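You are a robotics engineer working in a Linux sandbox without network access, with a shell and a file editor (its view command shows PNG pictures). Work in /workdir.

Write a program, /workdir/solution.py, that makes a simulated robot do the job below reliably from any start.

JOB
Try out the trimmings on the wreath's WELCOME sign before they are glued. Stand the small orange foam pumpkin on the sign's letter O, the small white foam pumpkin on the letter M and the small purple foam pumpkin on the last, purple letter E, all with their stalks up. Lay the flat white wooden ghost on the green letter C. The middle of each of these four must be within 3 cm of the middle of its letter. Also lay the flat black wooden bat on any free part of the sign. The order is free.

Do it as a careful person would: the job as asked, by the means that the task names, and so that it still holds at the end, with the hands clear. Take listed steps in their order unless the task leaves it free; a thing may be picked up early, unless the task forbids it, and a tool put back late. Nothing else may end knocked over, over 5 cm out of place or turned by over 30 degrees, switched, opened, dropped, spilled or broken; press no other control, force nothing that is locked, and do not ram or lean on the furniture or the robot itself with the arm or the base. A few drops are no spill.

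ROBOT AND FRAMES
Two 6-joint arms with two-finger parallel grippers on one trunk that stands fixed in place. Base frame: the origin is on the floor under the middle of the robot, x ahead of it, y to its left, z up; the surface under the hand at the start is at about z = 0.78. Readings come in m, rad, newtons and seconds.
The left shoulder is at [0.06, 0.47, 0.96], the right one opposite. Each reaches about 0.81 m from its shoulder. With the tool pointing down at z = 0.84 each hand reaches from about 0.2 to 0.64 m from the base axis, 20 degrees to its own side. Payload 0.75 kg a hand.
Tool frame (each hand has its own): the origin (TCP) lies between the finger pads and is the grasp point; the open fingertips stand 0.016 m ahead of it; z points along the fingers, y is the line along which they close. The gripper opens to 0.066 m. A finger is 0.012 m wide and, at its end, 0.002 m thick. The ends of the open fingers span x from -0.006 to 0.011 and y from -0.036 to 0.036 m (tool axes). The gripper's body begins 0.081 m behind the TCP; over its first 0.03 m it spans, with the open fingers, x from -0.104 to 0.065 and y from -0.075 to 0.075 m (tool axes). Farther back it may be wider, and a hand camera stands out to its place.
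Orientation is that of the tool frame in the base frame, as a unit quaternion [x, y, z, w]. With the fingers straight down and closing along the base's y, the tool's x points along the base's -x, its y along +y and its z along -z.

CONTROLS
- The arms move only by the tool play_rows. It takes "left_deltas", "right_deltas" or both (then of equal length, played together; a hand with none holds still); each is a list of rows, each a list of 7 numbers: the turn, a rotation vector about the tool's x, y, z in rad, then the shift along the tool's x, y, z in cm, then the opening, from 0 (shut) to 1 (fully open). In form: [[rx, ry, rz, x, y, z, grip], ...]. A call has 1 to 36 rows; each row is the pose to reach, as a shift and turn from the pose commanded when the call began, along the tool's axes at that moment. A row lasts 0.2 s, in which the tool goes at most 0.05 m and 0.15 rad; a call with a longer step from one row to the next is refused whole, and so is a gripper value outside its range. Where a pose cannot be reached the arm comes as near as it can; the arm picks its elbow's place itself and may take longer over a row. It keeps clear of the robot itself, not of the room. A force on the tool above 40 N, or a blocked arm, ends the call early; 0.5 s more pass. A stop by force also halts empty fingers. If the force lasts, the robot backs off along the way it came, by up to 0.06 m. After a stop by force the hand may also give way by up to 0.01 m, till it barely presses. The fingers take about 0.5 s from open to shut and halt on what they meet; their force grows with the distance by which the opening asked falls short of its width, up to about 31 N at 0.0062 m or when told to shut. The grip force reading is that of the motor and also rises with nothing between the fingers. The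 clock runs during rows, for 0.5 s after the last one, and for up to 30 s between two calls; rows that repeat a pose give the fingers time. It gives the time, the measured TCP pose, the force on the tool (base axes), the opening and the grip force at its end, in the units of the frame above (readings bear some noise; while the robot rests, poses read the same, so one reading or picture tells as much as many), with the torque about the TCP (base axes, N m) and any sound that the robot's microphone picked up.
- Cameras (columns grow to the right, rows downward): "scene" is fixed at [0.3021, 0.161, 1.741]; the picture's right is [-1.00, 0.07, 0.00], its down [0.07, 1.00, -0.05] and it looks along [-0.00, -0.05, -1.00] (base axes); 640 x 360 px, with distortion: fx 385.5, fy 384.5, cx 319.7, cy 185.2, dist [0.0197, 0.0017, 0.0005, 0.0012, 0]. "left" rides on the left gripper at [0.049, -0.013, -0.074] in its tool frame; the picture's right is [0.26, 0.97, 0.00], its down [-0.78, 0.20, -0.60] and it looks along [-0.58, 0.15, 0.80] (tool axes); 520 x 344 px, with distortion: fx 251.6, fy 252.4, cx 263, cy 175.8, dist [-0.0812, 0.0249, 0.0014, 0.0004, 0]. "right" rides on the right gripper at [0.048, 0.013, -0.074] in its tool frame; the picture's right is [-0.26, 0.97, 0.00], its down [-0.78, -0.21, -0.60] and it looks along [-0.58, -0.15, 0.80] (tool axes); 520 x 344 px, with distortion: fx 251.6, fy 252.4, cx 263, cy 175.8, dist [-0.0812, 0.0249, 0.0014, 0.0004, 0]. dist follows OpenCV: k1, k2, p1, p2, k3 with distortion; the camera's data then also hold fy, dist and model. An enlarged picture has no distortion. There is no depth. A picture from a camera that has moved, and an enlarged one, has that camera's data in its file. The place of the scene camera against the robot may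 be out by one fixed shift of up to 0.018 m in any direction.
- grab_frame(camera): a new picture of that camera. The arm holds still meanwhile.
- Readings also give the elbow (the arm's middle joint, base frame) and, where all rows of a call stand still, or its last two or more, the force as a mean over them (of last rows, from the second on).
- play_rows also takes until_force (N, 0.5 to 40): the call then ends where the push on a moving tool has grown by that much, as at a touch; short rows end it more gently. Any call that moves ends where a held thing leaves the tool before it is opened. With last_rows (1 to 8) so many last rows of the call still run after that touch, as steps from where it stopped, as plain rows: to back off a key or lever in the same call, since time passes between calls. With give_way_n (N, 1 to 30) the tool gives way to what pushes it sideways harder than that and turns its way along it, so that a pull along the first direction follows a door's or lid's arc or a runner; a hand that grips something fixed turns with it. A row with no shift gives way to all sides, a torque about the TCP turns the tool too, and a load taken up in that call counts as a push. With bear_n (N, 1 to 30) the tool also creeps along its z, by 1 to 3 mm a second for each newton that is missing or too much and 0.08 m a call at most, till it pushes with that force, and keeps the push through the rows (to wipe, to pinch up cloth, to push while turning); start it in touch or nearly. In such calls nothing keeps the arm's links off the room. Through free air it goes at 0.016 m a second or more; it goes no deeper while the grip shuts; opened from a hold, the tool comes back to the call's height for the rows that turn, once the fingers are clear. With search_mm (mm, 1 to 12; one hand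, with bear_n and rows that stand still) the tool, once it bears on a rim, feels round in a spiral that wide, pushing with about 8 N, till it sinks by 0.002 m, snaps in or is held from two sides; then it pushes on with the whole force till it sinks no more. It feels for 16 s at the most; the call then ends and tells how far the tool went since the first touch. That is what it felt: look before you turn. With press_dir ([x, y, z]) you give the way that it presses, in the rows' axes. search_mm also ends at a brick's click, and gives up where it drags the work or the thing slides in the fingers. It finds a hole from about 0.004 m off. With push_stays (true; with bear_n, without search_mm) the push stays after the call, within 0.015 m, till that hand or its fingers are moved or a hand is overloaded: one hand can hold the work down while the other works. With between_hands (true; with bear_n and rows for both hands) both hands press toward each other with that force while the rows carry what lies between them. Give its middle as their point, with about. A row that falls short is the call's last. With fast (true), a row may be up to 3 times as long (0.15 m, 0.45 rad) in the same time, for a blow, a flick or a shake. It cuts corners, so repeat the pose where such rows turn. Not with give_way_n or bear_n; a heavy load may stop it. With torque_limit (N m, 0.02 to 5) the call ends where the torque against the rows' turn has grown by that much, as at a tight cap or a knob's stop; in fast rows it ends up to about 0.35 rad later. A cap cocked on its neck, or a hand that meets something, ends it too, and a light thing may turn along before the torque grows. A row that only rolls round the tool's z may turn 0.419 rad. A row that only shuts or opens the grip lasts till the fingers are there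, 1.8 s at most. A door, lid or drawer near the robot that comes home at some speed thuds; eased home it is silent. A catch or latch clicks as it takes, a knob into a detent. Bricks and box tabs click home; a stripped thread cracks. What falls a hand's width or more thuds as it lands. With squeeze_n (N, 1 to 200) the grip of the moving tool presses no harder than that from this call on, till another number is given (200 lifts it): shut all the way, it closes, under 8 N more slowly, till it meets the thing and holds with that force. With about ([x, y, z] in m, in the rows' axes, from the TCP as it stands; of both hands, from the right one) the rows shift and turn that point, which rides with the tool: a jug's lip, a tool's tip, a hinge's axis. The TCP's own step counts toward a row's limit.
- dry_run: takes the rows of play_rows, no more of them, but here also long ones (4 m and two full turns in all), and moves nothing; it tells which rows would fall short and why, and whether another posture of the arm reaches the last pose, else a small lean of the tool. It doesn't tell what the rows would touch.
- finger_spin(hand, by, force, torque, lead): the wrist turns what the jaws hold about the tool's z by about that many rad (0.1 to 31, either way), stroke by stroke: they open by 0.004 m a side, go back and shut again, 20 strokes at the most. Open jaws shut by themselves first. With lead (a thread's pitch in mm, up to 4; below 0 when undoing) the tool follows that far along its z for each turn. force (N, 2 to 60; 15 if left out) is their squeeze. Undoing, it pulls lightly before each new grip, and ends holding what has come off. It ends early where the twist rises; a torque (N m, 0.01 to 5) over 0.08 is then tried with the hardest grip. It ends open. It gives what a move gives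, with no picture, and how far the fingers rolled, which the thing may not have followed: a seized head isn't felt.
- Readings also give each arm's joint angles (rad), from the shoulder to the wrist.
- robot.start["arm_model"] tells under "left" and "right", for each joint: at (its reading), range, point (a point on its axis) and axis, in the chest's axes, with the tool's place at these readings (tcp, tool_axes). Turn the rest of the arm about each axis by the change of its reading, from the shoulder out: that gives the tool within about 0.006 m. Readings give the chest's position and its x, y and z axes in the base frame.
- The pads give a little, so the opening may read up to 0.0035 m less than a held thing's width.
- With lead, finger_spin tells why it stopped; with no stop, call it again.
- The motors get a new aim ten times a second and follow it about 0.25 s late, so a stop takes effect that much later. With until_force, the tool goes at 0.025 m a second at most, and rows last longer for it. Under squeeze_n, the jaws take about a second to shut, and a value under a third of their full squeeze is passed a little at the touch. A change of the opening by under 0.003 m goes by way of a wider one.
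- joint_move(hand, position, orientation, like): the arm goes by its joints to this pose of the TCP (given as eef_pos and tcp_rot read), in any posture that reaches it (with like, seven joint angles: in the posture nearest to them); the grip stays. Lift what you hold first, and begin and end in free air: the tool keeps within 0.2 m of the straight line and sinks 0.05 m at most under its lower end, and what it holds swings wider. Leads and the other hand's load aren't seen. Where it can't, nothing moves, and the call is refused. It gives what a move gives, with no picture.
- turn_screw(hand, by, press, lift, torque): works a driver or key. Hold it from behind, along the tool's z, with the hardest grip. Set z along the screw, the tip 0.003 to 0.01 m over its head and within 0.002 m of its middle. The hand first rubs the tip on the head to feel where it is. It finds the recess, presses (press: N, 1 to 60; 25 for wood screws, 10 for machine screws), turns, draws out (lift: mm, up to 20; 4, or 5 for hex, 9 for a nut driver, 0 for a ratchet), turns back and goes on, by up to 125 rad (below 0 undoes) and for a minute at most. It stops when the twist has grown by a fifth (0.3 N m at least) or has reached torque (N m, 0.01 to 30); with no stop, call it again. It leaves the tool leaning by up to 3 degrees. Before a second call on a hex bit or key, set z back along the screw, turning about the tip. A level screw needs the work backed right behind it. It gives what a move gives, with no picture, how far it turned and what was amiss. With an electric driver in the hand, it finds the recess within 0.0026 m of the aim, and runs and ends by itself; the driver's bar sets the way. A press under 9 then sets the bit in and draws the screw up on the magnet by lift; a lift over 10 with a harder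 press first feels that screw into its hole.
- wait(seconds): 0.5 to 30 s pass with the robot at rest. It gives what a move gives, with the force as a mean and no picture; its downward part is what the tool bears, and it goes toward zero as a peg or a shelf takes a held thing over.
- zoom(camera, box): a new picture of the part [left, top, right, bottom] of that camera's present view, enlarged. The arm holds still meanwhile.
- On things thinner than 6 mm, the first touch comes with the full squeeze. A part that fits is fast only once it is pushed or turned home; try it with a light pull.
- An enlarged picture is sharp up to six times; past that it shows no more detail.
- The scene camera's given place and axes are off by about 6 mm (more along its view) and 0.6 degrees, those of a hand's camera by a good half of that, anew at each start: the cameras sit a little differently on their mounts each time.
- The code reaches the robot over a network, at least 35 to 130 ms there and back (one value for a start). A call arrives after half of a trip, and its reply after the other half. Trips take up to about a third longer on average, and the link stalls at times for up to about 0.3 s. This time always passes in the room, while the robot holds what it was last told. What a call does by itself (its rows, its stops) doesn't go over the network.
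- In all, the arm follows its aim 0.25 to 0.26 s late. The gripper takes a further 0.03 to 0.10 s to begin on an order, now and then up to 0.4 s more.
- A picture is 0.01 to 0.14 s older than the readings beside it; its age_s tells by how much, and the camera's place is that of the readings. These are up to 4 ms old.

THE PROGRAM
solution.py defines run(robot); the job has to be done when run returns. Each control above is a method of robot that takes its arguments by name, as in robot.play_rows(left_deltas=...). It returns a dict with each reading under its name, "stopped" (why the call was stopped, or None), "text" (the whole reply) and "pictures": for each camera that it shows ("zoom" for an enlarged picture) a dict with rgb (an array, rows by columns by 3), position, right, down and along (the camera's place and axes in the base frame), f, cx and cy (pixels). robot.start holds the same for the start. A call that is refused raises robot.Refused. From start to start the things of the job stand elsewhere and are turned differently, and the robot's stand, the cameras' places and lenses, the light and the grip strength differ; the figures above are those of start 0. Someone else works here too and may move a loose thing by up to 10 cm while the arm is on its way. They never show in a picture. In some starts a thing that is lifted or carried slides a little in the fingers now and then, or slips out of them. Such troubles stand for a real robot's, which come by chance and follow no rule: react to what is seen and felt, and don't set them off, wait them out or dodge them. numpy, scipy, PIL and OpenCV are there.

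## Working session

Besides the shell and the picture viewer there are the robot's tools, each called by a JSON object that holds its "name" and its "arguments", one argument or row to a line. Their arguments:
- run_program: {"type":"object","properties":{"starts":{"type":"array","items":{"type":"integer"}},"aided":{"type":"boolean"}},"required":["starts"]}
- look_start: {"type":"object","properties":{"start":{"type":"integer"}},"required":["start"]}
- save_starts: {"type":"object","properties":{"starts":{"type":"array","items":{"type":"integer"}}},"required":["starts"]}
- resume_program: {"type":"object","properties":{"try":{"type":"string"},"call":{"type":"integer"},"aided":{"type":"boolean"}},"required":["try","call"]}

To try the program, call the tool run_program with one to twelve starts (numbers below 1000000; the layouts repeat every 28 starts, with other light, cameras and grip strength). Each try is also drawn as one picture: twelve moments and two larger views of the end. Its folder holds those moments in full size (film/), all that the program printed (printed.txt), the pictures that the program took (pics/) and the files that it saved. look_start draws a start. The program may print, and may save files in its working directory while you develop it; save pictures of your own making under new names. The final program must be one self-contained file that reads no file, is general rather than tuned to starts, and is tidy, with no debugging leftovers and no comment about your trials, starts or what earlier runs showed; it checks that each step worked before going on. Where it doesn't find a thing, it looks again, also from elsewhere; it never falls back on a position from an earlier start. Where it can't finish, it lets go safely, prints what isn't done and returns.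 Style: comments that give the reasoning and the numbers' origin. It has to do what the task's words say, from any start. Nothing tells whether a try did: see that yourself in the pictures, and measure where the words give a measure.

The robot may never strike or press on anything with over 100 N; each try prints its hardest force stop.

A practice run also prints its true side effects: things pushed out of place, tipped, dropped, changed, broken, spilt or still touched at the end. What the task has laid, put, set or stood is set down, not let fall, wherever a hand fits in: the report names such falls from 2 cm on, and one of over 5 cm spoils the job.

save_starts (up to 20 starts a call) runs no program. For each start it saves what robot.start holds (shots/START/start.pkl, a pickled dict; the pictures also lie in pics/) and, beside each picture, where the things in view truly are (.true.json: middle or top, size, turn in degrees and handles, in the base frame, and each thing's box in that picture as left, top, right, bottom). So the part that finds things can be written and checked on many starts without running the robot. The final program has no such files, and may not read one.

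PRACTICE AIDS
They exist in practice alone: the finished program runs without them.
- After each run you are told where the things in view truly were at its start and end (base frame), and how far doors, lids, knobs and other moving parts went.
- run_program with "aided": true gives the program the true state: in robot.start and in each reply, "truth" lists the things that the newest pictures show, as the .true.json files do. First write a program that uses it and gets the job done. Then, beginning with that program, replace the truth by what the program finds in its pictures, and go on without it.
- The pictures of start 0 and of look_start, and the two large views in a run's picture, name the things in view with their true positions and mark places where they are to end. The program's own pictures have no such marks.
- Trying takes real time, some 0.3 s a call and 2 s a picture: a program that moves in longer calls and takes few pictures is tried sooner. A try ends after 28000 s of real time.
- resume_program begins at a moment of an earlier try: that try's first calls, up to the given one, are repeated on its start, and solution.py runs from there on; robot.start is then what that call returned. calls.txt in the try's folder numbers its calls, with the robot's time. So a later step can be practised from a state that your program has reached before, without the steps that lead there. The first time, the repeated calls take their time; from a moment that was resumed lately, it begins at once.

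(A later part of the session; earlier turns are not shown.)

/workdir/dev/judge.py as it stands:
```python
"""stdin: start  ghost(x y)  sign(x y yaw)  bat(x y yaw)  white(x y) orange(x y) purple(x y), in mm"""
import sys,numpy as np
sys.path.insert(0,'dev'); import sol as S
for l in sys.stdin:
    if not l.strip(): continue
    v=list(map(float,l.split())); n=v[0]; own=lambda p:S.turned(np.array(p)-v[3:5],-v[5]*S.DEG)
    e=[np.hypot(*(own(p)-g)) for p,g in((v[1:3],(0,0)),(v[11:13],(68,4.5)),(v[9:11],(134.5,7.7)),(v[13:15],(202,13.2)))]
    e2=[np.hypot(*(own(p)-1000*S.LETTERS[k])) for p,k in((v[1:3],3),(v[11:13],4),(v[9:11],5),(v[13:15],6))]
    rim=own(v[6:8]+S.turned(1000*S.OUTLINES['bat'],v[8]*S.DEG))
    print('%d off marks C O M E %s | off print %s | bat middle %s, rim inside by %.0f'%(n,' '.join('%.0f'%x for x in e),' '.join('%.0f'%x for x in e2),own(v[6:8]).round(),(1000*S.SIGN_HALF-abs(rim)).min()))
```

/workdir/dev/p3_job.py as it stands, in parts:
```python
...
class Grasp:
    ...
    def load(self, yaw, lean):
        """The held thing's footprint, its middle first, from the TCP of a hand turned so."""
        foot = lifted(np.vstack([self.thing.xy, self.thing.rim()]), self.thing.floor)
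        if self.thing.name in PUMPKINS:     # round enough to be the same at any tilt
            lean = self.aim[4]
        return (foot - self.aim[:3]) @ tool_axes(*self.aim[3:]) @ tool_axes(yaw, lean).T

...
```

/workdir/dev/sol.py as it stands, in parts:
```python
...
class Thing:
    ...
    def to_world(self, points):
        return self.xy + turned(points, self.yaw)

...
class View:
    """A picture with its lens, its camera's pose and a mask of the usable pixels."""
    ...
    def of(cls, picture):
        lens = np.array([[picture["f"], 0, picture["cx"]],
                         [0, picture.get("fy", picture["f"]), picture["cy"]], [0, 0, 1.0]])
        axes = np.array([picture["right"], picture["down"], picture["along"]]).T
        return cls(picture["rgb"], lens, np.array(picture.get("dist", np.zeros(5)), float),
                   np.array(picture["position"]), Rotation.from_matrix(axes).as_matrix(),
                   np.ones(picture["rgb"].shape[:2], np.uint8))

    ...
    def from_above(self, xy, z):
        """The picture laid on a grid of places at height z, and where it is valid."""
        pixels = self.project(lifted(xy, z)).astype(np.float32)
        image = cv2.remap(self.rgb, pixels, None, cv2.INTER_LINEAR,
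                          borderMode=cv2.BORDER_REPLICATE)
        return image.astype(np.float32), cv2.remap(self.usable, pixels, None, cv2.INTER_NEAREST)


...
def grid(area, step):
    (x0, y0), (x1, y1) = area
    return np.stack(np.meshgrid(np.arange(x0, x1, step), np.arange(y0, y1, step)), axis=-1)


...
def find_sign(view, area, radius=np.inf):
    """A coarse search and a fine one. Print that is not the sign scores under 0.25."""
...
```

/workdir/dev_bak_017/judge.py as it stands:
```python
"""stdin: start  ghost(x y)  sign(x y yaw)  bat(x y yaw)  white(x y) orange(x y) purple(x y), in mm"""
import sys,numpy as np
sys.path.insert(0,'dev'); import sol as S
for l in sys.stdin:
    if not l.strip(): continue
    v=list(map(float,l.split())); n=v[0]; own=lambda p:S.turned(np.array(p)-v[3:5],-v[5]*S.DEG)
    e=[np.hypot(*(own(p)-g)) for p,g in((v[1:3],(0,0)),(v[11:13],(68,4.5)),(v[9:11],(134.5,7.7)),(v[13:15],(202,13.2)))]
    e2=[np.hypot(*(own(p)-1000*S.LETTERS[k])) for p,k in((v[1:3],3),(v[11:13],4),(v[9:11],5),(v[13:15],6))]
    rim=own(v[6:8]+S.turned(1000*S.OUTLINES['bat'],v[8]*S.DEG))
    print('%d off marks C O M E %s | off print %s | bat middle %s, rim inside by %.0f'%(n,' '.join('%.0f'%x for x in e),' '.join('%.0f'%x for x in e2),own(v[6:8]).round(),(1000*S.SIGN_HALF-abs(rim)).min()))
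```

{"name": "run_program", "arguments": {
  "starts": [112,113,114,115,116,117,118,119,120,121,122,123]
}}

```text
start 112: the program ran to its end; ended at 348 s after 142 calls; force stops 0; side effects: none; picture: runs/021_start112/film.png
truly, at the start (base frame, m): wooden ghost middle [0.328, 0.108, 0.781], turned -90.0 degrees; welcome sign middle [0.484, 0.06, 0.783], turned -90.0 degrees; wooden bat middle [0.467, 0.363, 0.781], turned -63.0 degrees; foam pumpkin middle [0.345, -0.144, 0.804], turned 114.0 degrees; sign face top [0.484, -0.062, 0.784], turned -91.0 degrees; foam pumpkin middle [0.277, -0.008, 0.804], turned 23.0 degrees; foam pumpkin middle [0.468, -0.216, 0.804], turned -108.0 degrees
truly, at the end (base frame, m): wooden ghost middle [0.487, 0.061, 0.786], turned -130.0 degrees; welcome sign middle [0.484, 0.06, 0.783], turned -90.0 degrees; wooden bat middle [0.485, 0.169, 0.786], turned -40.0 degrees; foam pumpkin middle [0.492, -0.076, 0.809], turned 145.0 degrees; sign face top [0.484, -0.062, 0.784], turned -91.0 degrees; foam pumpkin middle [0.488, -0.01, 0.809], turned 33.0 degrees; foam pumpkin middle [0.498, -0.142, 0.809], turned -109.0 degrees; flat striped mesh piece middle [0.612, 0.65, 0.782], its own corners [[0.517, 0.777, 0.787], [0.517, 0.523, 0.79], [0.707, 0.523, 0.79], [0.707, 0.777, 0.787]], 100% lying open
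All five trimmings are in place.

start 113: the program ran to its end; ended at 370 s after 141 calls; force stops 0; side effects: none; picture: runs/021_start113/film.png
truly, at the start (base frame, m): wooden ghost middle [0.324, 0.228, 0.781], turned 171.0 degrees; welcome sign middle [0.534, 0.06, 0.783], turned -90.0 degrees; wooden bat middle [0.503, 0.375, 0.781], turned -48.0 degrees; foam pumpkin middle [0.368, -0.21, 0.804], turned 65.0 degrees; sign face top [0.534, -0.062, 0.784], turned -91.0 degrees; foam pumpkin middle [0.401, 0.108, 0.804], turned -99.0 degrees; foam pumpkin middle [0.462, -0.395, 0.804], turned 94.0 degrees
truly, at the end (base frame, m): wooden ghost middle [0.533, 0.063, 0.786], turned 146.0 degrees; welcome sign middle [0.534, 0.06, 0.783], turned -90.0 degrees; wooden bat middle [0.536, 0.199, 0.786], turned -40.0 degrees; foam pumpkin middle [0.535, -0.082, 0.808], turned 76.0 degrees; sign face top [0.534, -0.062, 0.784], turned -91.0 degrees; foam pumpkin middle [0.536, -0.003, 0.808], turned -80.0 degrees; foam pumpkin middle [0.546, -0.139, 0.809], turned 103.0 degrees
All five trimmings are in place.

start 114: the program ran to its end; ended at 426 s after 172 calls; force stops 0; side effects: none; picture: runs/021_start114/film.png
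truly, at the start (base frame, m): wooden ghost middle [0.318, 0.225, 0.781], turned -58.0 degrees; welcome sign middle [0.483, 0.127, 0.783], turned 91.0 degrees; wooden bat middle [0.386, 0.385, 0.781], turned -104.0 degrees; foam pumpkin middle [0.296, -0.103, 0.804], turned -110.0 degrees; sign face top [0.482, 0.249, 0.784], turned 90.0 degrees; foam pumpkin middle [0.33, 0.03, 0.804], turned -90.0 degrees; foam pumpkin middle [0.444, -0.359, 0.804], turned 150.0 degrees
truly, at the end (base frame, m): wooden ghost middle [0.481, 0.13, 0.786], turned -121.0 degrees; welcome sign middle [0.485, 0.129, 0.783], turned 91.0 degrees; wooden bat middle [0.471, 0.03, 0.786], turned -60.0 degrees; foam pumpkin middle [0.474, 0.262, 0.808], turned -109.0 degrees; sign face top [0.484, 0.25, 0.784], turned 90.0 degrees; foam pumpkin middle [0.483, 0.193, 0.808], turned -91.0 degrees; foam pumpkin middle [0.468, 0.327, 0.808], turned -120.0 degrees; flat striped mesh piece middle [0.612, 0.65, 0.782], its own corners [[0.517, 0.777, 0.787], [0.517, 0.523, 0.79], [0.707, 0.523, 0.79], [0.707, 0.777, 0.787]], 100% lying open
All five trimmings are in place.

start 115: the program ran to its end; ended at 462 s after 195 calls; force stops 0; side effects: none; picture: runs/021_start115/film.png
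truly, at the start (base frame, m): wooden ghost middle [0.273, 0.273, 0.781], turned 99.0 degrees; welcome sign middle [0.403, 0.092, 0.783], turned 89.0 degrees; wooden bat middle [0.322, 0.4, 0.781], turned 15.0 degrees; foam pumpkin middle [0.235, -0.113, 0.804], turned 121.0 degrees; sign face top [0.407, 0.213, 0.784], turned 88.0 degrees; foam pumpkin middle [0.231, 0.104, 0.804], turned 17.0 degrees; foam pumpkin middle [0.393, -0.342, 0.804], turned 3.0 degrees; tied mesh curl middle [0.727, 0.208, 0.824], its own corners [[0.708, 0.268, 0.803], [0.774, 0.181, 0.826], [0.759, 0.165, 0.824], [0.67, 0.222, 0.812]], 82% lying open; tied mesh curl middle [0.758, 0.055, 0.814], its own corners [[0.771, 0.044, 0.81], [0.77, 0.085, 0.813], [0.754, 0.08, 0.812], [0.743, 0.027, 0.81]], 100% lying open; tied mesh curl middle [0.75, 0.144, 0.832], its own corners [[0.747, 0.171, 0.834], [0.781, 0.161, 0.832], [0.772, 0.135, 0.828], [0.721, 0.115, 0.819]], 100% lying open; tied mesh curl middle [0.765, 0.12, 0.871], its own corners [[0.731, 0.108, 0.878], [0.771, 0.159, 0.853], [0.788, 0.146, 0.862], [0.753, 0.095, 0.887]], 32% lying open; tied mesh curl middle [0.768, 0.09, 0.84], its own corners [[0.762, 0.047, 0.825], [0.787, 0.129, 0.834], [0.781, 0.128, 0.832], [0.745, 0.054, 0.826]], 56% lying open; flat striped mesh piece middle [0.562, 0.65, 0.782], its own corners [[0.467, 0.777, 0.787], [0.467, 0.523, 0.79], [0.657, 0.523, 0.79], [0.658, 0.777, 0.787]], 100% lying open; tied mesh curl middle [0.763, 0.217, 0.834], its own corners [[0.766, 0.262, 0.806], [0.779, 0.171, 0.842], [0.775, 0.171, 0.844], [0.754, 0.26, 0.807]], 57% lying open
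truly, at the end (base frame, m): wooden ghost middle [0.402, 0.095, 0.785], turned 51.0 degrees; welcome sign middle [0.406, 0.095, 0.783], turned 89.0 degrees; wooden bat middle [0.374, 0.003, 0.785], turned -80.0 degrees; foam pumpkin middle [0.401, 0.227, 0.808], turned 180.0 degrees; sign face top [0.409, 0.216, 0.784], turned 88.0 degrees; foam pumpkin middle [0.403, 0.161, 0.808], turned -31.0 degrees; foam pumpkin middle [0.392, 0.296, 0.808], turned 73.0 degrees; flat striped mesh piece middle [0.562, 0.65, 0.782], its own corners [[0.467, 0.777, 0.787], [0.467, 0.523, 0.79], [0.657, 0.523, 0.79], [0.658, 0.777, 0.787]], 100% lying open; small bowl middle [0.61, -0.68, 0.801], turned -90.0 degrees
All five trimmings are in place.

start 116: the program ran to its end; ended at 419 s after 175 calls; force stops 0; side effects: none; picture: runs/021_start116/film.png
truly, at the start (base frame, m): wooden ghost middle [0.27, 0.292, 0.781], turned -111.0 degrees; welcome sign middle [0.417, 0.096, 0.783], turned 84.0 degrees; wooden bat middle [0.296, 0.42, 0.781], turned 154.0 degrees; foam pumpkin middle [0.24, 0.012, 0.804], turned -4.0 degrees; sign face top [0.431, 0.216, 0.784], turned 83.0 degrees; foam pumpkin middle [0.279, 0.103, 0.804], turned 179.0 degrees; foam pumpkin middle [0.428, -0.29, 0.804], turned 143.0 degrees; tied mesh curl middle [0.727, 0.258, 0.824], its own corners [[0.708, 0.318, 0.803], [0.774, 0.231, 0.826], [0.759, 0.215, 0.824], [0.67, 0.272, 0.812]], 82% lying open; tied mesh curl middle [0.763, 0.267, 0.834], its own corners [[0.766, 0.312, 0.806], [0.779, 0.221, 0.842], [0.775, 0.221, 0.844], [0.754, 0.31, 0.807]], 57% lying open; tied mesh curl middle [0.75, 0.194, 0.832], its own corners [[0.747, 0.221, 0.834], [0.781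, 0.211, 0.832], [0.772, 0.185, 0.828], [0.721, 0.165, 0.819]], 100% lying open; tied mesh curl middle [0.765, 0.17, 0.871], its own corners [[0.731, 0.158, 0.878], [0.771, 0.209, 0.853], [0.788, 0.196, 0.862], [0.753, 0.145, 0.887]], 32% lying open; tied mesh curl middle [0.758, 0.105, 0.814], its own corners [[0.771, 0.094, 0.81], [0.77, 0.135, 0.813], [0.754, 0.13, 0.812], [0.743, 0.077, 0.81]], 100% lying open
truly, at the end (base frame, m): wooden ghost middle [0.417, 0.098, 0.786], turned -130.0 degrees; welcome sign middle [0.417, 0.095, 0.783], turned 84.0 degrees; wooden bat middle [0.393, 0.015, 0.785], turned 129.0 degrees; foam pumpkin middle [0.425, 0.226, 0.809], turned -54.0 degrees; sign face top [0.431, 0.216, 0.784], turned 83.0 degrees; foam pumpkin middle [0.423, 0.161, 0.809], turned 179.0 degrees; foam pumpkin middle [0.427, 0.291, 0.809], turned -131.0 degrees; flat striped mesh piece middle [0.562, 0.7, 0.782], its own corners [[0.467, 0.827, 0.787], [0.467, 0.573, 0.79], [0.657, 0.573, 0.79], [0.658, 0.827, 0.787]], 100% lying open
All five trimmings are in place.

start 117: the program ran to its end; ended at 342 s after 142 calls; force stops 0; side effects: none; picture: runs/021_start117/film.png
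truly, at the start (base frame, m): wooden ghost middle [0.307, 0.222, 0.781], turned -2.0 degrees; welcome sign middle [0.477, 0.034, 0.783], turned -87.0 degrees; wooden bat middle [0.312, 0.298, 0.781], turned 25.0 degrees; foam pumpkin middle [0.325, -0.117, 0.804], turned -162.0 degrees; sign face top [0.484, -0.087, 0.784], turned -87.0 degrees; foam pumpkin middle [0.326, 0.062, 0.804], turned 114.0 degrees; foam pumpkin middle [0.493, -0.368, 0.804], turned 55.0 degrees
truly, at the end (base frame, m): wooden ghost middle [0.477, 0.037, 0.786], turned 29.0 degrees; welcome sign middle [0.477, 0.034, 0.783], turned -87.0 degrees; wooden bat middle [0.469, 0.203, 0.786], turned -20.0 degrees; foam pumpkin middle [0.49, -0.095, 0.809], turned -133.0 degrees; sign face top [0.484, -0.087, 0.784], turned -87.0 degrees; foam pumpkin middle [0.482, -0.029, 0.809], turned 134.0 degrees; foam pumpkin middle [0.503, -0.161, 0.809], turned 75.0 degrees; flat striped mesh piece middle [0.612, 0.6, 0.782], its own corners [[0.517, 0.727, 0.787], [0.517, 0.473, 0.79], [0.707, 0.473, 0.79], [0.708, 0.727, 0.787]], 100% lying open
All five trimmings are in place.

start 118: the program ran to its end; ended at 347 s after 145 calls; force stops 0; side effects: none; picture: runs/021_start118/film.png
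truly, at the start (base frame, m): wooden ghost middle [0.366, 0.199, 0.781], turned -98.0 degrees; welcome sign middle [0.484, 0.11, 0.783], turned -90.0 degrees; wooden bat middle [0.392, 0.459, 0.781], turned -73.0 degrees; foam pumpkin middle [0.275, -0.126, 0.804], turned -4.0 degrees; sign face top [0.484, -0.012, 0.784], turned -91.0 degrees; foam pumpkin middle [0.276, 0.028, 0.804], turned 17.0 degrees; foam pumpkin middle [0.414, -0.264, 0.804], turned 164.0 degrees
truly, at the end (base frame, m): wooden ghost middle [0.488, 0.11, 0.786], turned -121.0 degrees; welcome sign middle [0.486, 0.108, 0.783], turned -90.0 degrees; wooden bat middle [0.488, 0.201, 0.786], turned -41.0 degrees; foam pumpkin middle [0.488, -0.034, 0.809], turned 26.0 degrees; sign face top [0.486, -0.013, 0.784], turned -91.0 degrees; foam pumpkin middle [0.486, 0.046, 0.808], turned 27.0 degrees; foam pumpkin middle [0.495, -0.091, 0.809], turned 163.0 degrees; flat striped mesh piece middle [0.612, 0.7, 0.782], its own corners [[0.517, 0.827, 0.787], [0.517, 0.573, 0.79], [0.707, 0.573, 0.79], [0.708, 0.827, 0.787]], 100% lying open
All five trimmings are in place.

start 119: the program ran to its end; ended at 353 s after 144 calls; force stops 0; side effects: none; picture: runs/021_start119/film.png
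truly, at the start (base frame, m): wooden ghost middle [0.365, 0.268, 0.781], turned -92.0 degrees; welcome sign middle [0.467, 0.128, 0.783], turned -96.0 degrees; wooden bat middle [0.298, 0.444, 0.781], turned -126.0 degrees; foam pumpkin middle [0.292, -0.071, 0.804], turned -18.0 degrees; sign face top [0.454, 0.008, 0.784], turned -97.0 degrees; foam pumpkin middle [0.348, 0.105, 0.804], turned 83.0 degrees; foam pumpkin middle [0.487, -0.329, 0.804], turned 130.0 degrees; tied mesh curl middle [0.777, 0.208, 0.824], its own corners [[0.758, 0.268, 0.803], [0.824, 0.181, 0.826], [0.809, 0.165, 0.824], [0.72, 0.222, 0.812]], 82% lying open
truly, at the end (base frame, m): wooden ghost middle [0.47, 0.126, 0.786], turned -120.0 degrees; welcome sign middle [0.468, 0.128, 0.783], turned -96.0 degrees; wooden bat middle [0.484, 0.296, 0.786], turned 171.0 degrees; foam pumpkin middle [0.459, -0.011, 0.808], turned -4.0 degrees; sign face top [0.455, 0.007, 0.784], turned -97.0 degrees; foam pumpkin middle [0.464, 0.062, 0.808], turned 73.0 degrees; foam pumpkin middle [0.46, -0.073, 0.808], turned 149.0 degrees; flat striped mesh piece middle [0.612, 0.65, 0.782], its own corners [[0.517, 0.777, 0.787], [0.517, 0.523, 0.79], [0.707, 0.523, 0.79], [0.708, 0.777, 0.787]], 100% lying open
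All five trimmings are in place.

start 120: the program ran to its end; ended at 377 s after 174 calls; force stops 0; side effects: none; picture: runs/021_start120/film.png
truly, at the start (base frame, m): wooden ghost middle [0.354, 0.031, 0.781], turned 82.0 degrees; welcome sign middle [0.478, 0.087, 0.783], turned -88.0 degrees; wooden bat middle [0.328, 0.379, 0.781], turned -150.0 degrees; foam pumpkin middle [0.295, -0.134, 0.804], turned 6.0 degrees; sign face top [0.482, -0.035, 0.784], turned -89.0 degrees; foam pumpkin middle [0.318, -0.063, 0.804], turned 11.0 degrees; foam pumpkin middle [0.366, -0.281, 0.804], turned -49.0 degrees
truly, at the end (base frame, m): wooden ghost middle [0.482, 0.085, 0.786], turned 60.0 degrees; welcome sign middle [0.478, 0.087, 0.783], turned -88.0 degrees; wooden bat middle [0.471, 0.257, 0.786], turned 160.0 degrees; foam pumpkin middle [0.492, -0.048, 0.809], turned 37.0 degrees; sign face top [0.482, -0.034, 0.784], turned -89.0 degrees; foam pumpkin middle [0.486, 0.022, 0.809], turned 11.0 degrees; foam pumpkin middle [0.498, -0.114, 0.809], turned -48.0 degrees
Fetching the ghost: it is no longer where it was
All five trimmings are in place.

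start 121: the program ran to its end; ended at 527 s after 207 calls; force stops 0; side effects: none; picture: runs/021_start121/film.png
truly, at the start (base frame, m): wooden ghost middle [0.287, 0.169, 0.781], turned -24.0 degrees; welcome sign middle [0.42, 0.035, 0.783], turned 86.0 degrees; wooden bat middle [0.281, 0.281, 0.781], turned 77.0 degrees; foam pumpkin middle [0.296, -0.202, 0.804], turned -122.0 degrees; sign face top [0.428, 0.157, 0.784], turned 86.0 degrees; foam pumpkin middle [0.261, 0.002, 0.804], turned -91.0 degrees; foam pumpkin middle [0.35, -0.366, 0.804], turned 9.0 degrees; tied mesh curl middle [0.727, 0.158, 0.824], its own corners [[0.708, 0.218, 0.803], [0.774, 0.131, 0.826], [0.759, 0.115, 0.824], [0.67, 0.172, 0.812]], 82% lying open; tied mesh curl middle [0.763, 0.167, 0.834], its own corners [[0.766, 0.212, 0.806], [0.779, 0.121, 0.842], [0.775, 0.121, 0.844], [0.754, 0.21, 0.807]], 57% lying open; tied mesh curl middle [0.75, 0.094, 0.832], its own corners [[0.747, 0.121, 0.834], [0.78, 0.111, 0.832], [0.772, 0.085, 0.828], [0.721, 0.065, 0.819]], 100% lying open
truly, at the end (base frame, m): wooden ghost middle [0.418, 0.037, 0.786], turned 31.0 degrees; welcome sign middle [0.42, 0.035, 0.783], turned 86.0 degrees; wooden bat middle [0.396, -0.086, 0.785], turned 61.0 degrees; foam pumpkin middle [0.421, 0.167, 0.808], turned -123.0 degrees; sign face top [0.429, 0.156, 0.784], turned 86.0 degrees; foam pumpkin middle [0.424, 0.099, 0.808], turned -91.0 degrees; foam pumpkin middle [0.419, 0.235, 0.808], turned 70.0 degrees; flat striped mesh piece middle [0.562, 0.6, 0.782], its own corners [[0.467, 0.727, 0.787], [0.467, 0.473, 0.79], [0.657, 0.473, 0.79], [0.658, 0.727, 0.787]], 100% lying open; small bowl middle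 [0.61, -0.73, 0.801], turned -90.0 degrees
All five trimmings are in place.

start 122: the program ran to its end; ended at 447 s after 190 calls; force stops 0; side effects: none; picture: runs/021_start122/film.png
truly, at the start (base frame, m): wooden ghost middle [0.35, 0.12, 0.781], turned 173.0 degrees; welcome sign middle [0.484, 0.01, 0.783], turned -90.0 degrees; wooden bat middle [0.288, 0.275, 0.781], turned -147.0 degrees; foam pumpkin middle [0.314, -0.254, 0.804], turned 104.0 degrees; sign face top [0.484, -0.112, 0.784], turned -91.0 degrees; foam pumpkin middle [0.285, 0.021, 0.804], turned 20.0 degrees; foam pumpkin middle [0.434, -0.36, 0.804], turned 73.0 degrees
truly, at the end (base frame, m): wooden ghost middle [0.487, 0.015, 0.786], turned -151.0 degrees; welcome sign middle [0.487, 0.011, 0.783], turned -90.0 degrees; wooden bat middle [0.487, 0.135, 0.786], turned -52.0 degrees; foam pumpkin middle [0.498, -0.124, 0.809], turned 145.0 degrees; sign face top [0.485, -0.11, 0.784], turned -91.0 degrees; foam pumpkin middle [0.494, -0.057, 0.809], turned 31.0 degrees; foam pumpkin middle [0.505, -0.188, 0.809], turned 73.0 degrees
Fetching the ghost: it is no longer where it was
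Fetching the bat: stopped in row 6 (left hand): the held thing left the tool; the commanded pose is now the measured one
All five trimmings are in place.

start 123: the program ran to its end; ended at 360 s after 168 calls; force stops 0; side effects: none; picture: runs/021_start123/film.png
truly, at the start (base frame, m): wooden ghost middle [0.312, 0.296, 0.781], turned 116.0 degrees; welcome sign middle [0.484, 0.11, 0.783], turned -90.0 degrees; wooden bat middle [0.378, 0.408, 0.781], turned -153.0 degrees; foam pumpkin middle [0.302, -0.149, 0.804], turned 10.0 degrees; sign face top [0.484, -0.012, 0.784], turned -91.0 degrees; foam pumpkin middle [0.302, 0.075, 0.804], turned -3.0 degrees; foam pumpkin middle [0.414, -0.313, 0.804], turned 7.0 degrees
truly, at the end (base frame, m): wooden ghost middle [0.49, 0.112, 0.786], turned 60.0 degrees; welcome sign middle [0.485, 0.11, 0.783], turned -90.0 degrees; wooden bat middle [0.488, 0.281, 0.786], turned 170.0 degrees; foam pumpkin middle [0.492, -0.025, 0.809], turned 10.0 degrees; sign face top [0.484, -0.012, 0.784], turned -91.0 degrees; foam pumpkin middle [0.491, 0.04, 0.809], turned -2.0 degrees; foam pumpkin middle [0.498, -0.089, 0.809], turned 31.0 degrees
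All five trimmings are in place.
```

```bash
cd /workdir; python3 dev/judge.py <<'E'
112 487 61 484 60 -90 485 169 -40 492 -76 488 -10 498 -142
113 533 63 534 60 -90 536 199 -40 535 -82 536 -3 546 -139
114 481 130 485 129 91 471 30 -60 474 262 483 193 468 327
115 402 95 406 95 89 374 3 -80 401 227 403 161 392 296
116 417 98 417 95 84 393 15 129 425 226 423 161 427 291
117 477 37 477 34 -87 469 203 -20 490 -95 482 -29 503 -161
118 488 110 486 108 -90 488 201 -41 488 -34 486 46 495 -91
119 470 126 468 128 -96 484 296 171 459 -11 464 62 460 -73
120 482 85 478 87 -88 471 257 160 492 -48 486 22 498 -114
121 418 37 420 35 86 396 -86 61 421 167 424 99 419 235
122 487 15 487 11 -90 487 135 -52 498 -124 494 -57 505 -188
123 490 112 485 110 -90 488 281 170 492 -25 491 40 498 -89
E
ls runs/021_start112/film | tail -5; ls runs/021_start112/pics | tail -14
```

```text
112 off marks C O M E 3 2 2 1 | off print 2 6 7 9 | bat middle [-109.    1.], rim inside by 37
113 off marks C O M E 3 6 10 3 | off print 4 2 14 6 | bat middle [-139.    2.], rim inside by 38
114 off marks C O M E 4 5 2 4 | off print 3 2 4 5 | bat middle [-99.  16.], rim inside by 30
115 off marks C O M E 4 2 3 4 | off print 3 2 3 8 | bat middle [-93.  30.], rim inside by 26
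116 off marks C O M E 3 4 4 7 | off print 3 2 2 5 | bat middle [-82.  16.], rim inside by 27
117 off marks C O M E 3 6 5 6 | off print 3 2 1 3 | bat middle [-169.    1.], rim inside by 33
118 off marks C O M E 3 8 9 5 | off print 2 4 14 8 | bat middle [-93.   2.], rim inside by 38
119 off marks C O M E 3 3 5 1 | off print 2 2 10 7 | bat middle [-169.   -2.], rim inside by 32
120 off marks C O M E 4 3 2 0 | off print 4 3 7 8 | bat middle [-170.   -1.], rim inside by 33
121 off marks C O M E 3 6 3 3 | off print 2 2 3 6 | bat middle [-122.   16.], rim inside by 33
122 off marks C O M E 4 2 3 6 | off print 4 6 7 7 | bat middle [-124.    0.], rim inside by 41
123 off marks C O M E 5 2 1 3 | off print 4 7 6 6 | bat middle [-171.    3.], rim inside by 29
07_188s.png
08_219s.png
09_267s.png
10_315s.png
11_348s.png
149_left.json
149_left.png
156_scene.json
156_scene.png
162_scene.json
162_scene.png
163_zoom.json
163_zoom.png
164_zoom.json
164_zoom.png
165_zoom.json
165_zoom.png
166_zoom.json
166_zoom.png
```

View /workdir/runs/021_start113/film.png

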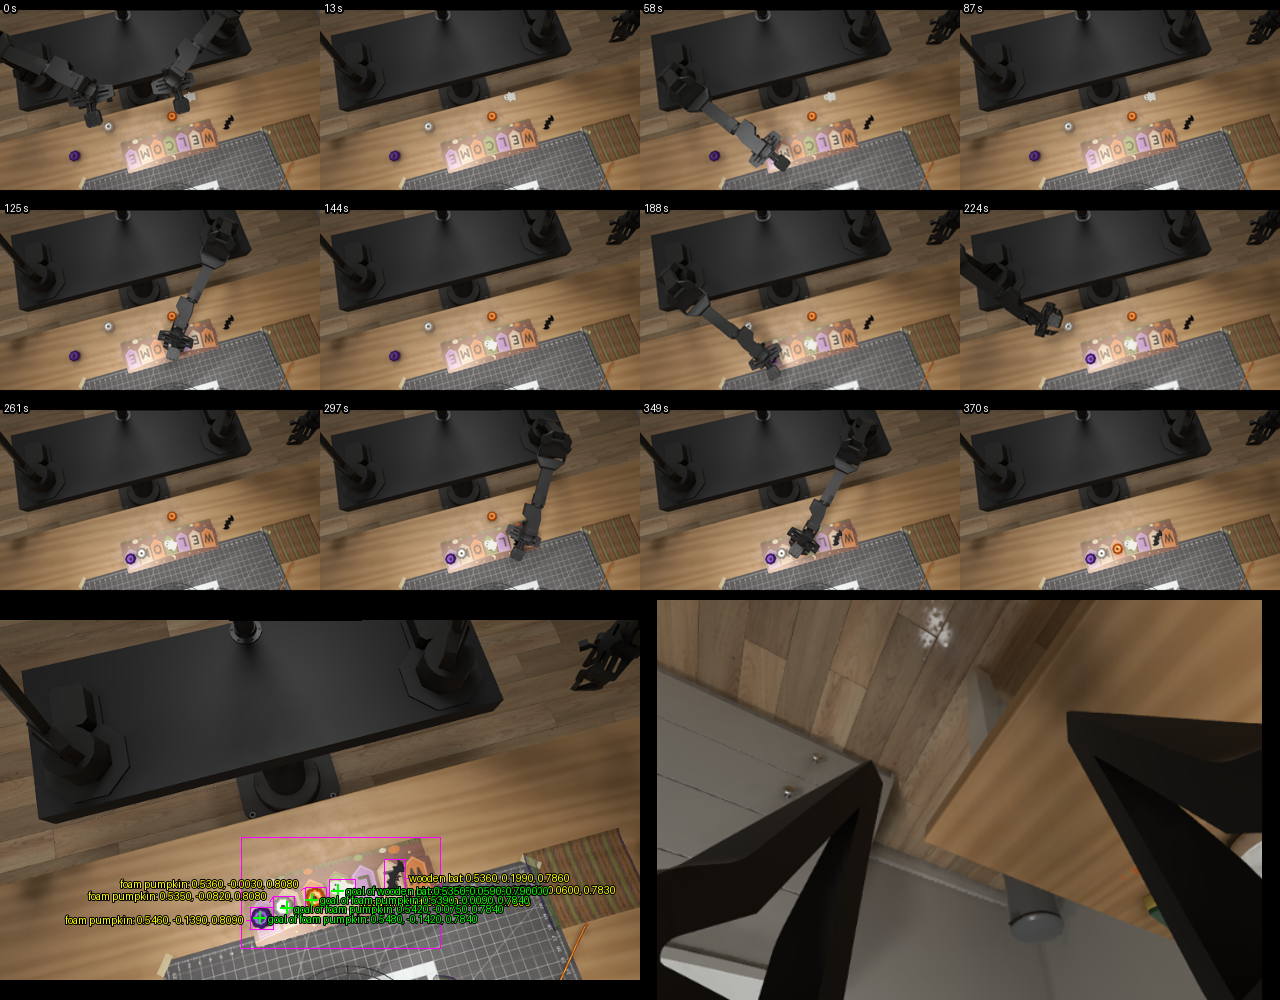

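```bash
cd /workdir; cat > dev/ends.py <<'E'
"""Contact sheet of the sign at the end of each run, from its last survey's pictures."""
import sys,glob,json,numpy as np,cv2
sys.path.insert(0,'dev'); import final_v1 as S
def view(f):
    d=json.load(open(f[:-4]+'.json')); d['rgb']=cv2.imread(f)[...,::-1].copy(); return S.View.of(d)
ims=[]
for r in sys.argv[1:]:
    fs=sorted(glob.glob(r+'/pics/*.png')); k=max(i for i,f in enumerate(fs) if 'scene' in f)
    sc=view(fs[k]); sign=S.find_sign(sc,S.WORK_AREA)
    xy=sign.to_world(S.grid([(-0.25,-0.085),(0.25,0.085)],0.001))[::-1]
    im,_=sc.from_above(xy,S.SIGN_FACE)
    for f in fs[k+1:]:
        if 'zoom' in f: z,ok=view(f).from_above(xy,S.SIGN_FACE); im[ok>0]=z[ok>0]
    im=np.ascontiguousarray(im[...,::-1].astype('uint8')); cv2.putText(im,r.split('start')[1],(2,14),0,0.5,(0,255,0),2); ims.append(im)
ims+=[0*ims[0]]*(-len(ims)%3)
cv2.imwrite('m.png',np.vstack([np.hstack(ims[k:k+3]) for k in range(0,len(ims),3)]))
E
python3 dev/ends.py runs/021_*
```

```text
(no output)
```

View /workdir/m.png

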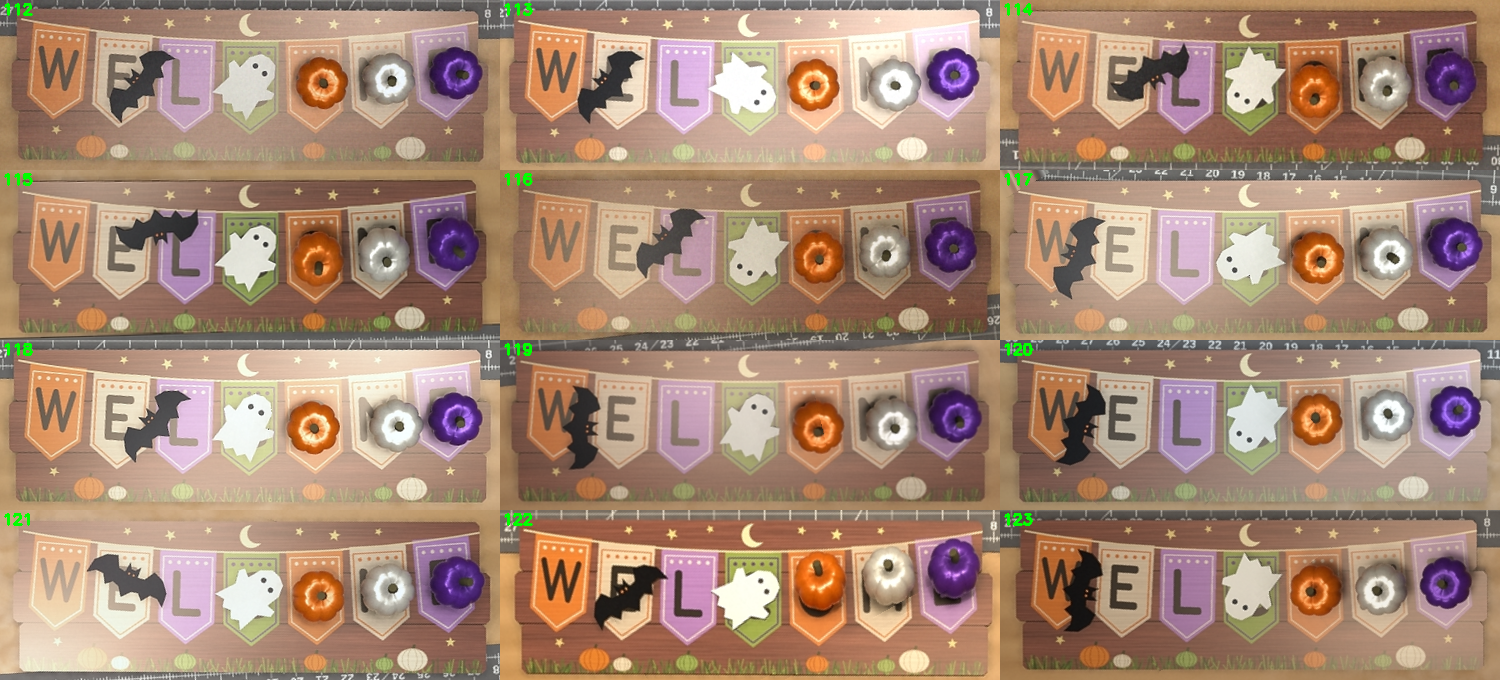

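{"name": "run_program", "arguments": {
  "starts": [124,125,126,127,128,129,130,131,132,133,134,135]
}}

```text
start 124: the program ran to its end; ended at 399 s after 162 calls; force stops 0; side effects: none; picture: runs/022_start124/film.png
truly, at the start (base frame, m): wooden ghost middle [0.34, 0.136, 0.781], turned 156.0 degrees; welcome sign middle [0.484, 0.01, 0.783], turned -90.0 degrees; wooden bat middle [0.285, 0.373, 0.781], turned -154.0 degrees; foam pumpkin middle [0.336, -0.209, 0.804], turned 11.0 degrees; sign face top [0.484, -0.112, 0.784], turned -91.0 degrees; foam pumpkin middle [0.308, -0.08, 0.804], turned 178.0 degrees; foam pumpkin middle [0.42, -0.323, 0.804], turned 75.0 degrees
truly, at the end (base frame, m): wooden ghost middle [0.487, 0.005, 0.786], turned -150.0 degrees; welcome sign middle [0.485, 0.01, 0.783], turned -90.0 degrees; wooden bat middle [0.488, 0.178, 0.786], turned 151.0 degrees; foam pumpkin middle [0.492, -0.126, 0.809], turned 41.0 degrees; sign face top [0.484, -0.112, 0.784], turned -91.0 degrees; foam pumpkin middle [0.489, -0.061, 0.809], turned -156.0 degrees; foam pumpkin middle [0.5, -0.191, 0.809], turned 76.0 degrees
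Fetching the ghost: the fingers missed it
All five trimmings are in place.

start 125: the program ran to its end; ended at 358 s after 148 calls; force stops 0; side effects: none; picture: runs/022_start125/film.png
truly, at the start (base frame, m): wooden ghost middle [0.363, 0.191, 0.781], turned 97.0 degrees; welcome sign middle [0.476, 0.074, 0.783], turned -89.0 degrees; wooden bat middle [0.289, 0.43, 0.781], turned 117.0 degrees; foam pumpkin middle [0.287, -0.063, 0.804], turned 42.0 degrees; sign face top [0.479, -0.048, 0.784], turned -89.0 degrees; foam pumpkin middle [0.319, 0.038, 0.804], turned -164.0 degrees; foam pumpkin middle [0.432, -0.323, 0.804], turned 159.0 degrees
truly, at the end (base frame, m): wooden ghost middle [0.478, 0.076, 0.786], turned 61.0 degrees; welcome sign middle [0.476, 0.074, 0.783], turned -89.0 degrees; wooden bat middle [0.475, 0.17, 0.786], turned 141.0 degrees; foam pumpkin middle [0.486, -0.063, 0.809], turned 62.0 degrees; sign face top [0.479, -0.047, 0.784], turned -89.0 degrees; foam pumpkin middle [0.483, 0.005, 0.809], turned -173.0 degrees; foam pumpkin middle [0.494, -0.128, 0.809], turned 164.0 degrees
All five trimmings are in place.

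start 126: the program ran to its end; ended at 510 s after 218 calls; force stops 0; side effects: none; picture: runs/022_start126/film.png
truly, at the start (base frame, m): wooden ghost middle [0.231, 0.139, 0.781], turned -170.0 degrees; welcome sign middle [0.405, 0.072, 0.783], turned 91.0 degrees; wooden bat middle [0.261, 0.369, 0.781], turned 154.0 degrees; foam pumpkin middle [0.22, -0.096, 0.804], turned -80.0 degrees; sign face top [0.402, 0.193, 0.784], turned 91.0 degrees; foam pumpkin middle [0.242, 0.015, 0.804], turned -99.0 degrees; foam pumpkin middle [0.34, -0.327, 0.804], turned -82.0 degrees
truly, at the end (base frame, m): wooden ghost middle [0.4, 0.071, 0.785], turned 141.0 degrees; welcome sign middle [0.405, 0.072, 0.783], turned 91.0 degrees; wooden bat middle [0.393, -0.025, 0.785], turned 130.0 degrees; foam pumpkin middle [0.396, 0.203, 0.808], turned -7.0 degrees; sign face top [0.402, 0.193, 0.784], turned 91.0 degrees; foam pumpkin middle [0.403, 0.136, 0.808], turned -73.0 degrees; foam pumpkin middle [0.385, 0.267, 0.808], turned 9.0 degrees; flat striped mesh piece middle [0.562, 0.65, 0.782], its own corners [[0.467, 0.777, 0.787], [0.467, 0.523, 0.79], [0.657, 0.523, 0.79], [0.658, 0.777, 0.787]], 100% lying open; small bowl middle [0.61, -0.68, 0.801], turned -90.0 degrees
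Fetching the orange pumpkin: it is no longer where it was
All five trimmings are in place.

start 127: the program ran to its end; ended at 541 s after 213 calls; force stops 0; side effects: none; picture: runs/022_start127/film.png
truly, at the start (base frame, m): wooden ghost middle [0.256, 0.078, 0.781], turned -5.0 degrees; welcome sign middle [0.428, 0.059, 0.783], turned 90.0 degrees; wooden bat middle [0.239, 0.156, 0.781], turned 150.0 degrees; foam pumpkin middle [0.266, -0.195, 0.804], turned 45.0 degrees; sign face top [0.428, 0.181, 0.784], turned 89.0 degrees; foam pumpkin middle [0.243, -0.024, 0.804], turned -86.0 degrees; foam pumpkin middle [0.422, -0.37, 0.804], turned 100.0 degrees; tied mesh curl middle [0.727, 0.158, 0.824], its own corners [[0.708, 0.218, 0.803], [0.774, 0.131, 0.826], [0.759, 0.115, 0.824], [0.67, 0.172, 0.812]], 82% lying open; tied mesh curl middle [0.75, 0.094, 0.832], its own corners [[0.747, 0.121, 0.834], [0.78, 0.111, 0.832], [0.772, 0.085, 0.828], [0.721, 0.065, 0.819]], 100% lying open; tied mesh curl middle [0.763, 0.167, 0.834], its own corners [[0.766, 0.212, 0.806], [0.779, 0.121, 0.842], [0.775, 0.121, 0.844], [0.754, 0.21, 0.807]], 57% lying open; tied mesh curl middle [0.765, 0.07, 0.871], its own corners [[0.731, 0.058, 0.878], [0.771, 0.109, 0.853], [0.788, 0.096, 0.862], [0.753, 0.045, 0.887]], 32% lying open
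truly, at the end (base frame, m): wooden ghost middle [0.426, 0.059, 0.786], turned 30.0 degrees; welcome sign middle [0.428, 0.059, 0.783], turned 90.0 degrees; wooden bat middle [0.412, -0.064, 0.785], turned 60.0 degrees; foam pumpkin middle [0.421, 0.192, 0.808], turned 96.0 degrees; sign face top [0.429, 0.181, 0.784], turned 89.0 degrees; foam pumpkin middle [0.423, 0.121, 0.808], turned -135.0 degrees; foam pumpkin middle [0.412, 0.256, 0.808], turned -155.0 degrees; flat striped mesh piece middle [0.562, 0.6, 0.782], its own corners [[0.467, 0.727, 0.787], [0.467, 0.473, 0.79], [0.657, 0.473, 0.79], [0.658, 0.727, 0.787]], 100% lying open; small bowl middle [0.61, -0.73, 0.801], turned -90.0 degrees
All five trimmings are in place.

start 128: the program ran to its end; ended at 445 s after 193 calls; force stops 0; side effects: none; picture: runs/022_start128/film.png
truly, at the start (base frame, m): wooden ghost middle [0.422, 0.105, 0.781], turned 89.0 degrees; welcome sign middle [0.534, 0.06, 0.783], turned -90.0 degrees; wooden bat middle [0.435, 0.386, 0.781], turned -106.0 degrees; foam pumpkin middle [0.342, -0.114, 0.804], turned -90.0 degrees; sign face top [0.534, -0.062, 0.784], turned -91.0 degrees; foam pumpkin middle [0.335, 0.13, 0.804], turned 58.0 degrees; foam pumpkin middle [0.407, -0.4, 0.804], turned 166.0 degrees
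truly, at the end (base frame, m): wooden ghost middle [0.539, 0.054, 0.786], turned 49.0 degrees; welcome sign middle [0.533, 0.059, 0.783], turned -90.0 degrees; wooden bat middle [0.534, 0.228, 0.786], turned 160.0 degrees; foam pumpkin middle [0.544, -0.077, 0.809], turned -60.0 degrees; sign face top [0.533, -0.063, 0.784], turned -91.0 degrees; foam pumpkin middle [0.537, -0.011, 0.809], turned 91.0 degrees; foam pumpkin middle [0.55, -0.144, 0.809], turned 177.0 degrees
Fetching the ghost: stopped in row 10 (left hand): the held thing left the tool; the commanded pose is now the measured one
All five trimmings are in place.

start 129: the program ran to its end; ended at 547 s after 224 calls; force stops 0; side effects: none; picture: runs/022_start129/film.png
truly, at the start (base frame, m): wooden ghost middle [0.276, 0.152, 0.781], turned 5.0 degrees; welcome sign middle [0.463, 0.019, 0.783], turned 82.0 degrees; wooden bat middle [0.425, 0.357, 0.781], turned -140.0 degrees; foam pumpkin middle [0.276, -0.176, 0.804], turned 28.0 degrees; sign face top [0.48, 0.139, 0.784], turned 81.0 degrees; foam pumpkin middle [0.297, -0.006, 0.804], turned 16.0 degrees; foam pumpkin middle [0.416, -0.373, 0.804], turned 97.0 degrees
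truly, at the end (base frame, m): wooden ghost middle [0.461, 0.021, 0.786], turned -45.0 degrees; welcome sign middle [0.463, 0.019, 0.783], turned 82.0 degrees; wooden bat middle [0.431, -0.102, 0.785], turned 49.0 degrees; foam pumpkin middle [0.475, 0.155, 0.809], turned 47.0 degrees; sign face top [0.48, 0.139, 0.784], turned 81.0 degrees; foam pumpkin middle [0.468, 0.086, 0.809], turned 15.0 degrees; foam pumpkin middle [0.475, 0.217, 0.809], turned 177.0 degrees
All five trimmings are in place.

start 130: the program ran to its end; ended at 384 s after 166 calls; force stops 0; side effects: none; picture: runs/022_start130/film.png
truly, at the start (base frame, m): wooden ghost middle [0.319, 0.195, 0.781], turned 92.0 degrees; welcome sign middle [0.48, 0.064, 0.783], turned -87.0 degrees; wooden bat middle [0.397, 0.476, 0.781], turned -12.0 degrees; foam pumpkin middle [0.295, -0.148, 0.804], turned 18.0 degrees; sign face top [0.486, -0.057, 0.784], turned -88.0 degrees; foam pumpkin middle [0.277, 0.115, 0.804], turned -3.0 degrees; foam pumpkin middle [0.401, -0.278, 0.804], turned -160.0 degrees
truly, at the end (base frame, m): wooden ghost middle [0.482, 0.068, 0.786], turned 60.0 degrees; welcome sign middle [0.48, 0.064, 0.783], turned -87.0 degrees; wooden bat middle [0.474, 0.231, 0.786], turned -20.0 degrees; foam pumpkin middle [0.494, -0.071, 0.809], turned 47.0 degrees; sign face top [0.486, -0.057, 0.784], turned -88.0 degrees; foam pumpkin middle [0.487, 0.0, 0.809], turned -13.0 degrees; foam pumpkin middle [0.502, -0.137, 0.809], turned -152.0 degrees; flat striped mesh piece middle [0.612, 0.7, 0.782], its own corners [[0.517, 0.827, 0.787], [0.517, 0.573, 0.79], [0.707, 0.573, 0.79], [0.707, 0.827, 0.787]], 100% lying open
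Fetching the orange pumpkin: it is no longer where it was
All five trimmings are in place.

start 131: the program ran to its end; ended at 351 s after 147 calls; force stops 0; side effects: none; picture: runs/022_start131/film.png
truly, at the start (base frame, m): wooden ghost middle [0.286, 0.165, 0.781], turned -172.0 degrees; welcome sign middle [0.467, 0.078, 0.783], turned -96.0 degrees; wooden bat middle [0.444, 0.374, 0.781], turned -109.0 degrees; foam pumpkin middle [0.401, -0.232, 0.804], turned 165.0 degrees; sign face top [0.455, -0.043, 0.784], turned -96.0 degrees; foam pumpkin middle [0.276, 0.065, 0.804], turned -162.0 degrees; foam pumpkin middle [0.48, -0.282, 0.804], turned 9.0 degrees
truly, at the end (base frame, m): wooden ghost middle [0.47, 0.08, 0.786], turned -140.0 degrees; welcome sign middle [0.467, 0.078, 0.783], turned -96.0 degrees; wooden bat middle [0.484, 0.246, 0.786], turned 161.0 degrees; foam pumpkin middle [0.46, -0.062, 0.808], turned -154.0 degrees; sign face top [0.455, -0.043, 0.784], turned -96.0 degrees; foam pumpkin middle [0.464, 0.017, 0.808], turned -153.0 degrees; foam pumpkin middle [0.465, -0.122, 0.808], turned 20.0 degrees
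All five trimmings are in place.

start 132: the program ran to its end; ended at 369 s after 142 calls; force stops 0; side effects: none; picture: runs/022_start132/film.png
truly, at the start (base frame, m): wooden ghost middle [0.366, 0.155, 0.781], turned -112.0 degrees; welcome sign middle [0.484, 0.06, 0.783], turned -90.0 degrees; wooden bat middle [0.271, 0.424, 0.781], turned -92.0 degrees; foam pumpkin middle [0.336, -0.163, 0.804], turned -176.0 degrees; sign face top [0.484, -0.062, 0.784], turned -91.0 degrees; foam pumpkin middle [0.352, 0.063, 0.804], turned -87.0 degrees; foam pumpkin middle [0.43, -0.234, 0.804], turned -59.0 degrees
truly, at the end (base frame, m): wooden ghost middle [0.485, 0.062, 0.786], turned -119.0 degrees; welcome sign middle [0.484, 0.06, 0.783], turned -90.0 degrees; wooden bat middle [0.486, 0.155, 0.786], turned -40.0 degrees; foam pumpkin middle [0.492, -0.077, 0.809], turned -145.0 degrees; sign face top [0.484, -0.062, 0.784], turned -91.0 degrees; foam pumpkin middle [0.485, -0.001, 0.808], turned -97.0 degrees; foam pumpkin middle [0.499, -0.139, 0.809], turned -59.0 degrees
All five trimmings are in place.

start 133: the program ran to its end; ended at 355 s after 140 calls; force stops 0; side effects: none; picture: runs/022_start133/film.png
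truly, at the start (base frame, m): wooden ghost middle [0.227, 0.213, 0.781], turned -84.0 degrees; welcome sign middle [0.447, 0.048, 0.783], turned -78.0 degrees; wooden bat middle [0.372, 0.396, 0.781], turned 16.0 degrees; foam pumpkin middle [0.252, -0.095, 0.804], turned 175.0 degrees; sign face top [0.472, -0.071, 0.785], turned -79.0 degrees; foam pumpkin middle [0.263, 0.085, 0.804], turned -73.0 degrees; foam pumpkin middle [0.414, -0.308, 0.804], turned -59.0 degrees
truly, at the end (base frame, m): wooden ghost middle [0.445, 0.052, 0.786], turned -128.0 degrees; welcome sign middle [0.447, 0.048, 0.783], turned -78.0 degrees; wooden bat middle [0.417, 0.199, 0.786], turned -31.0 degrees; foam pumpkin middle [0.479, -0.089, 0.809], turned -173.0 degrees; sign face top [0.471, -0.071, 0.785], turned -79.0 degrees; foam pumpkin middle [0.465, -0.015, 0.809], turned -43.0 degrees; foam pumpkin middle [0.505, -0.141, 0.81], turned -47.0 degrees; flat striped mesh piece middle [0.562, 0.65, 0.782], its own corners [[0.467, 0.777, 0.787], [0.467, 0.523, 0.79], [0.657, 0.523, 0.79], [0.658, 0.777, 0.787]], 100% lying open; small bowl middle [0.61, -0.68, 0.801], turned -90.0 degrees
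All five trimmings are in place.

start 134: the program ran to its end; ended at 369 s after 151 calls; force stops 0; side effects: none; picture: runs/022_start134/film.png
truly, at the start (base frame, m): wooden ghost middle [0.231, 0.208, 0.781], turned -83.0 degrees; welcome sign middle [0.425, 0.221, 0.783], turned -93.0 degrees; wooden bat middle [0.253, 0.414, 0.781], turned -68.0 degrees; foam pumpkin middle [0.229, -0.051, 0.804], turned -127.0 degrees; sign face top [0.418, 0.1, 0.784], turned -94.0 degrees; foam pumpkin middle [0.258, 0.096, 0.804], turned 97.0 degrees; foam pumpkin middle [0.36, -0.196, 0.804], turned -9.0 degrees
truly, at the end (base frame, m): wooden ghost middle [0.425, 0.224, 0.786], turned -82.0 degrees; welcome sign middle [0.425, 0.221, 0.783], turned -93.0 degrees; wooden bat middle [0.433, 0.333, 0.786], turned -30.0 degrees; foam pumpkin middle [0.424, 0.086, 0.808], turned 174.0 degrees; sign face top [0.418, 0.1, 0.784], turned -94.0 degrees; foam pumpkin middle [0.425, 0.153, 0.808], turned 77.0 degrees; foam pumpkin middle [0.426, 0.017, 0.808], turned -9.0 degrees; flat striped mesh piece middle [0.562, 0.7, 0.782], its own corners [[0.467, 0.827, 0.787], [0.467, 0.573, 0.79], [0.657, 0.573, 0.79], [0.658, 0.827, 0.787]], 100% lying open; small bowl middle [0.61, -0.63, 0.801], turned -90.0 degrees
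All five trimmings are in place.

start 135: the program ran to its end; ended at 485 s after 189 calls; force stops 0; side effects: none; picture: runs/022_start135/film.png
truly, at the start (base frame, m): wooden ghost middle [0.279, 0.173, 0.781], turned 92.0 degrees; welcome sign middle [0.475, 0.064, 0.783], turned 94.0 degrees; wooden bat middle [0.299, 0.374, 0.781], turned 168.0 degrees; foam pumpkin middle [0.346, -0.1, 0.804], turned 3.0 degrees; sign face top [0.466, 0.185, 0.784], turned 94.0 degrees; foam pumpkin middle [0.299, 0.055, 0.804], turned 121.0 degrees; foam pumpkin middle [0.493, -0.345, 0.804], turned -117.0 degrees
truly, at the end (base frame, m): wooden ghost middle [0.477, 0.068, 0.786], turned 50.0 degrees; welcome sign middle [0.478, 0.071, 0.783], turned 94.0 degrees; wooden bat middle [0.473, -0.069, 0.786], turned 58.0 degrees; foam pumpkin middle [0.464, 0.203, 0.808], turned -7.0 degrees; sign face top [0.47, 0.192, 0.784], turned 93.0 degrees; foam pumpkin middle [0.471, 0.136, 0.808], turned 130.0 degrees; foam pumpkin middle [0.451, 0.266, 0.808], turned -41.0 degrees
All five trimmings are in place.
```

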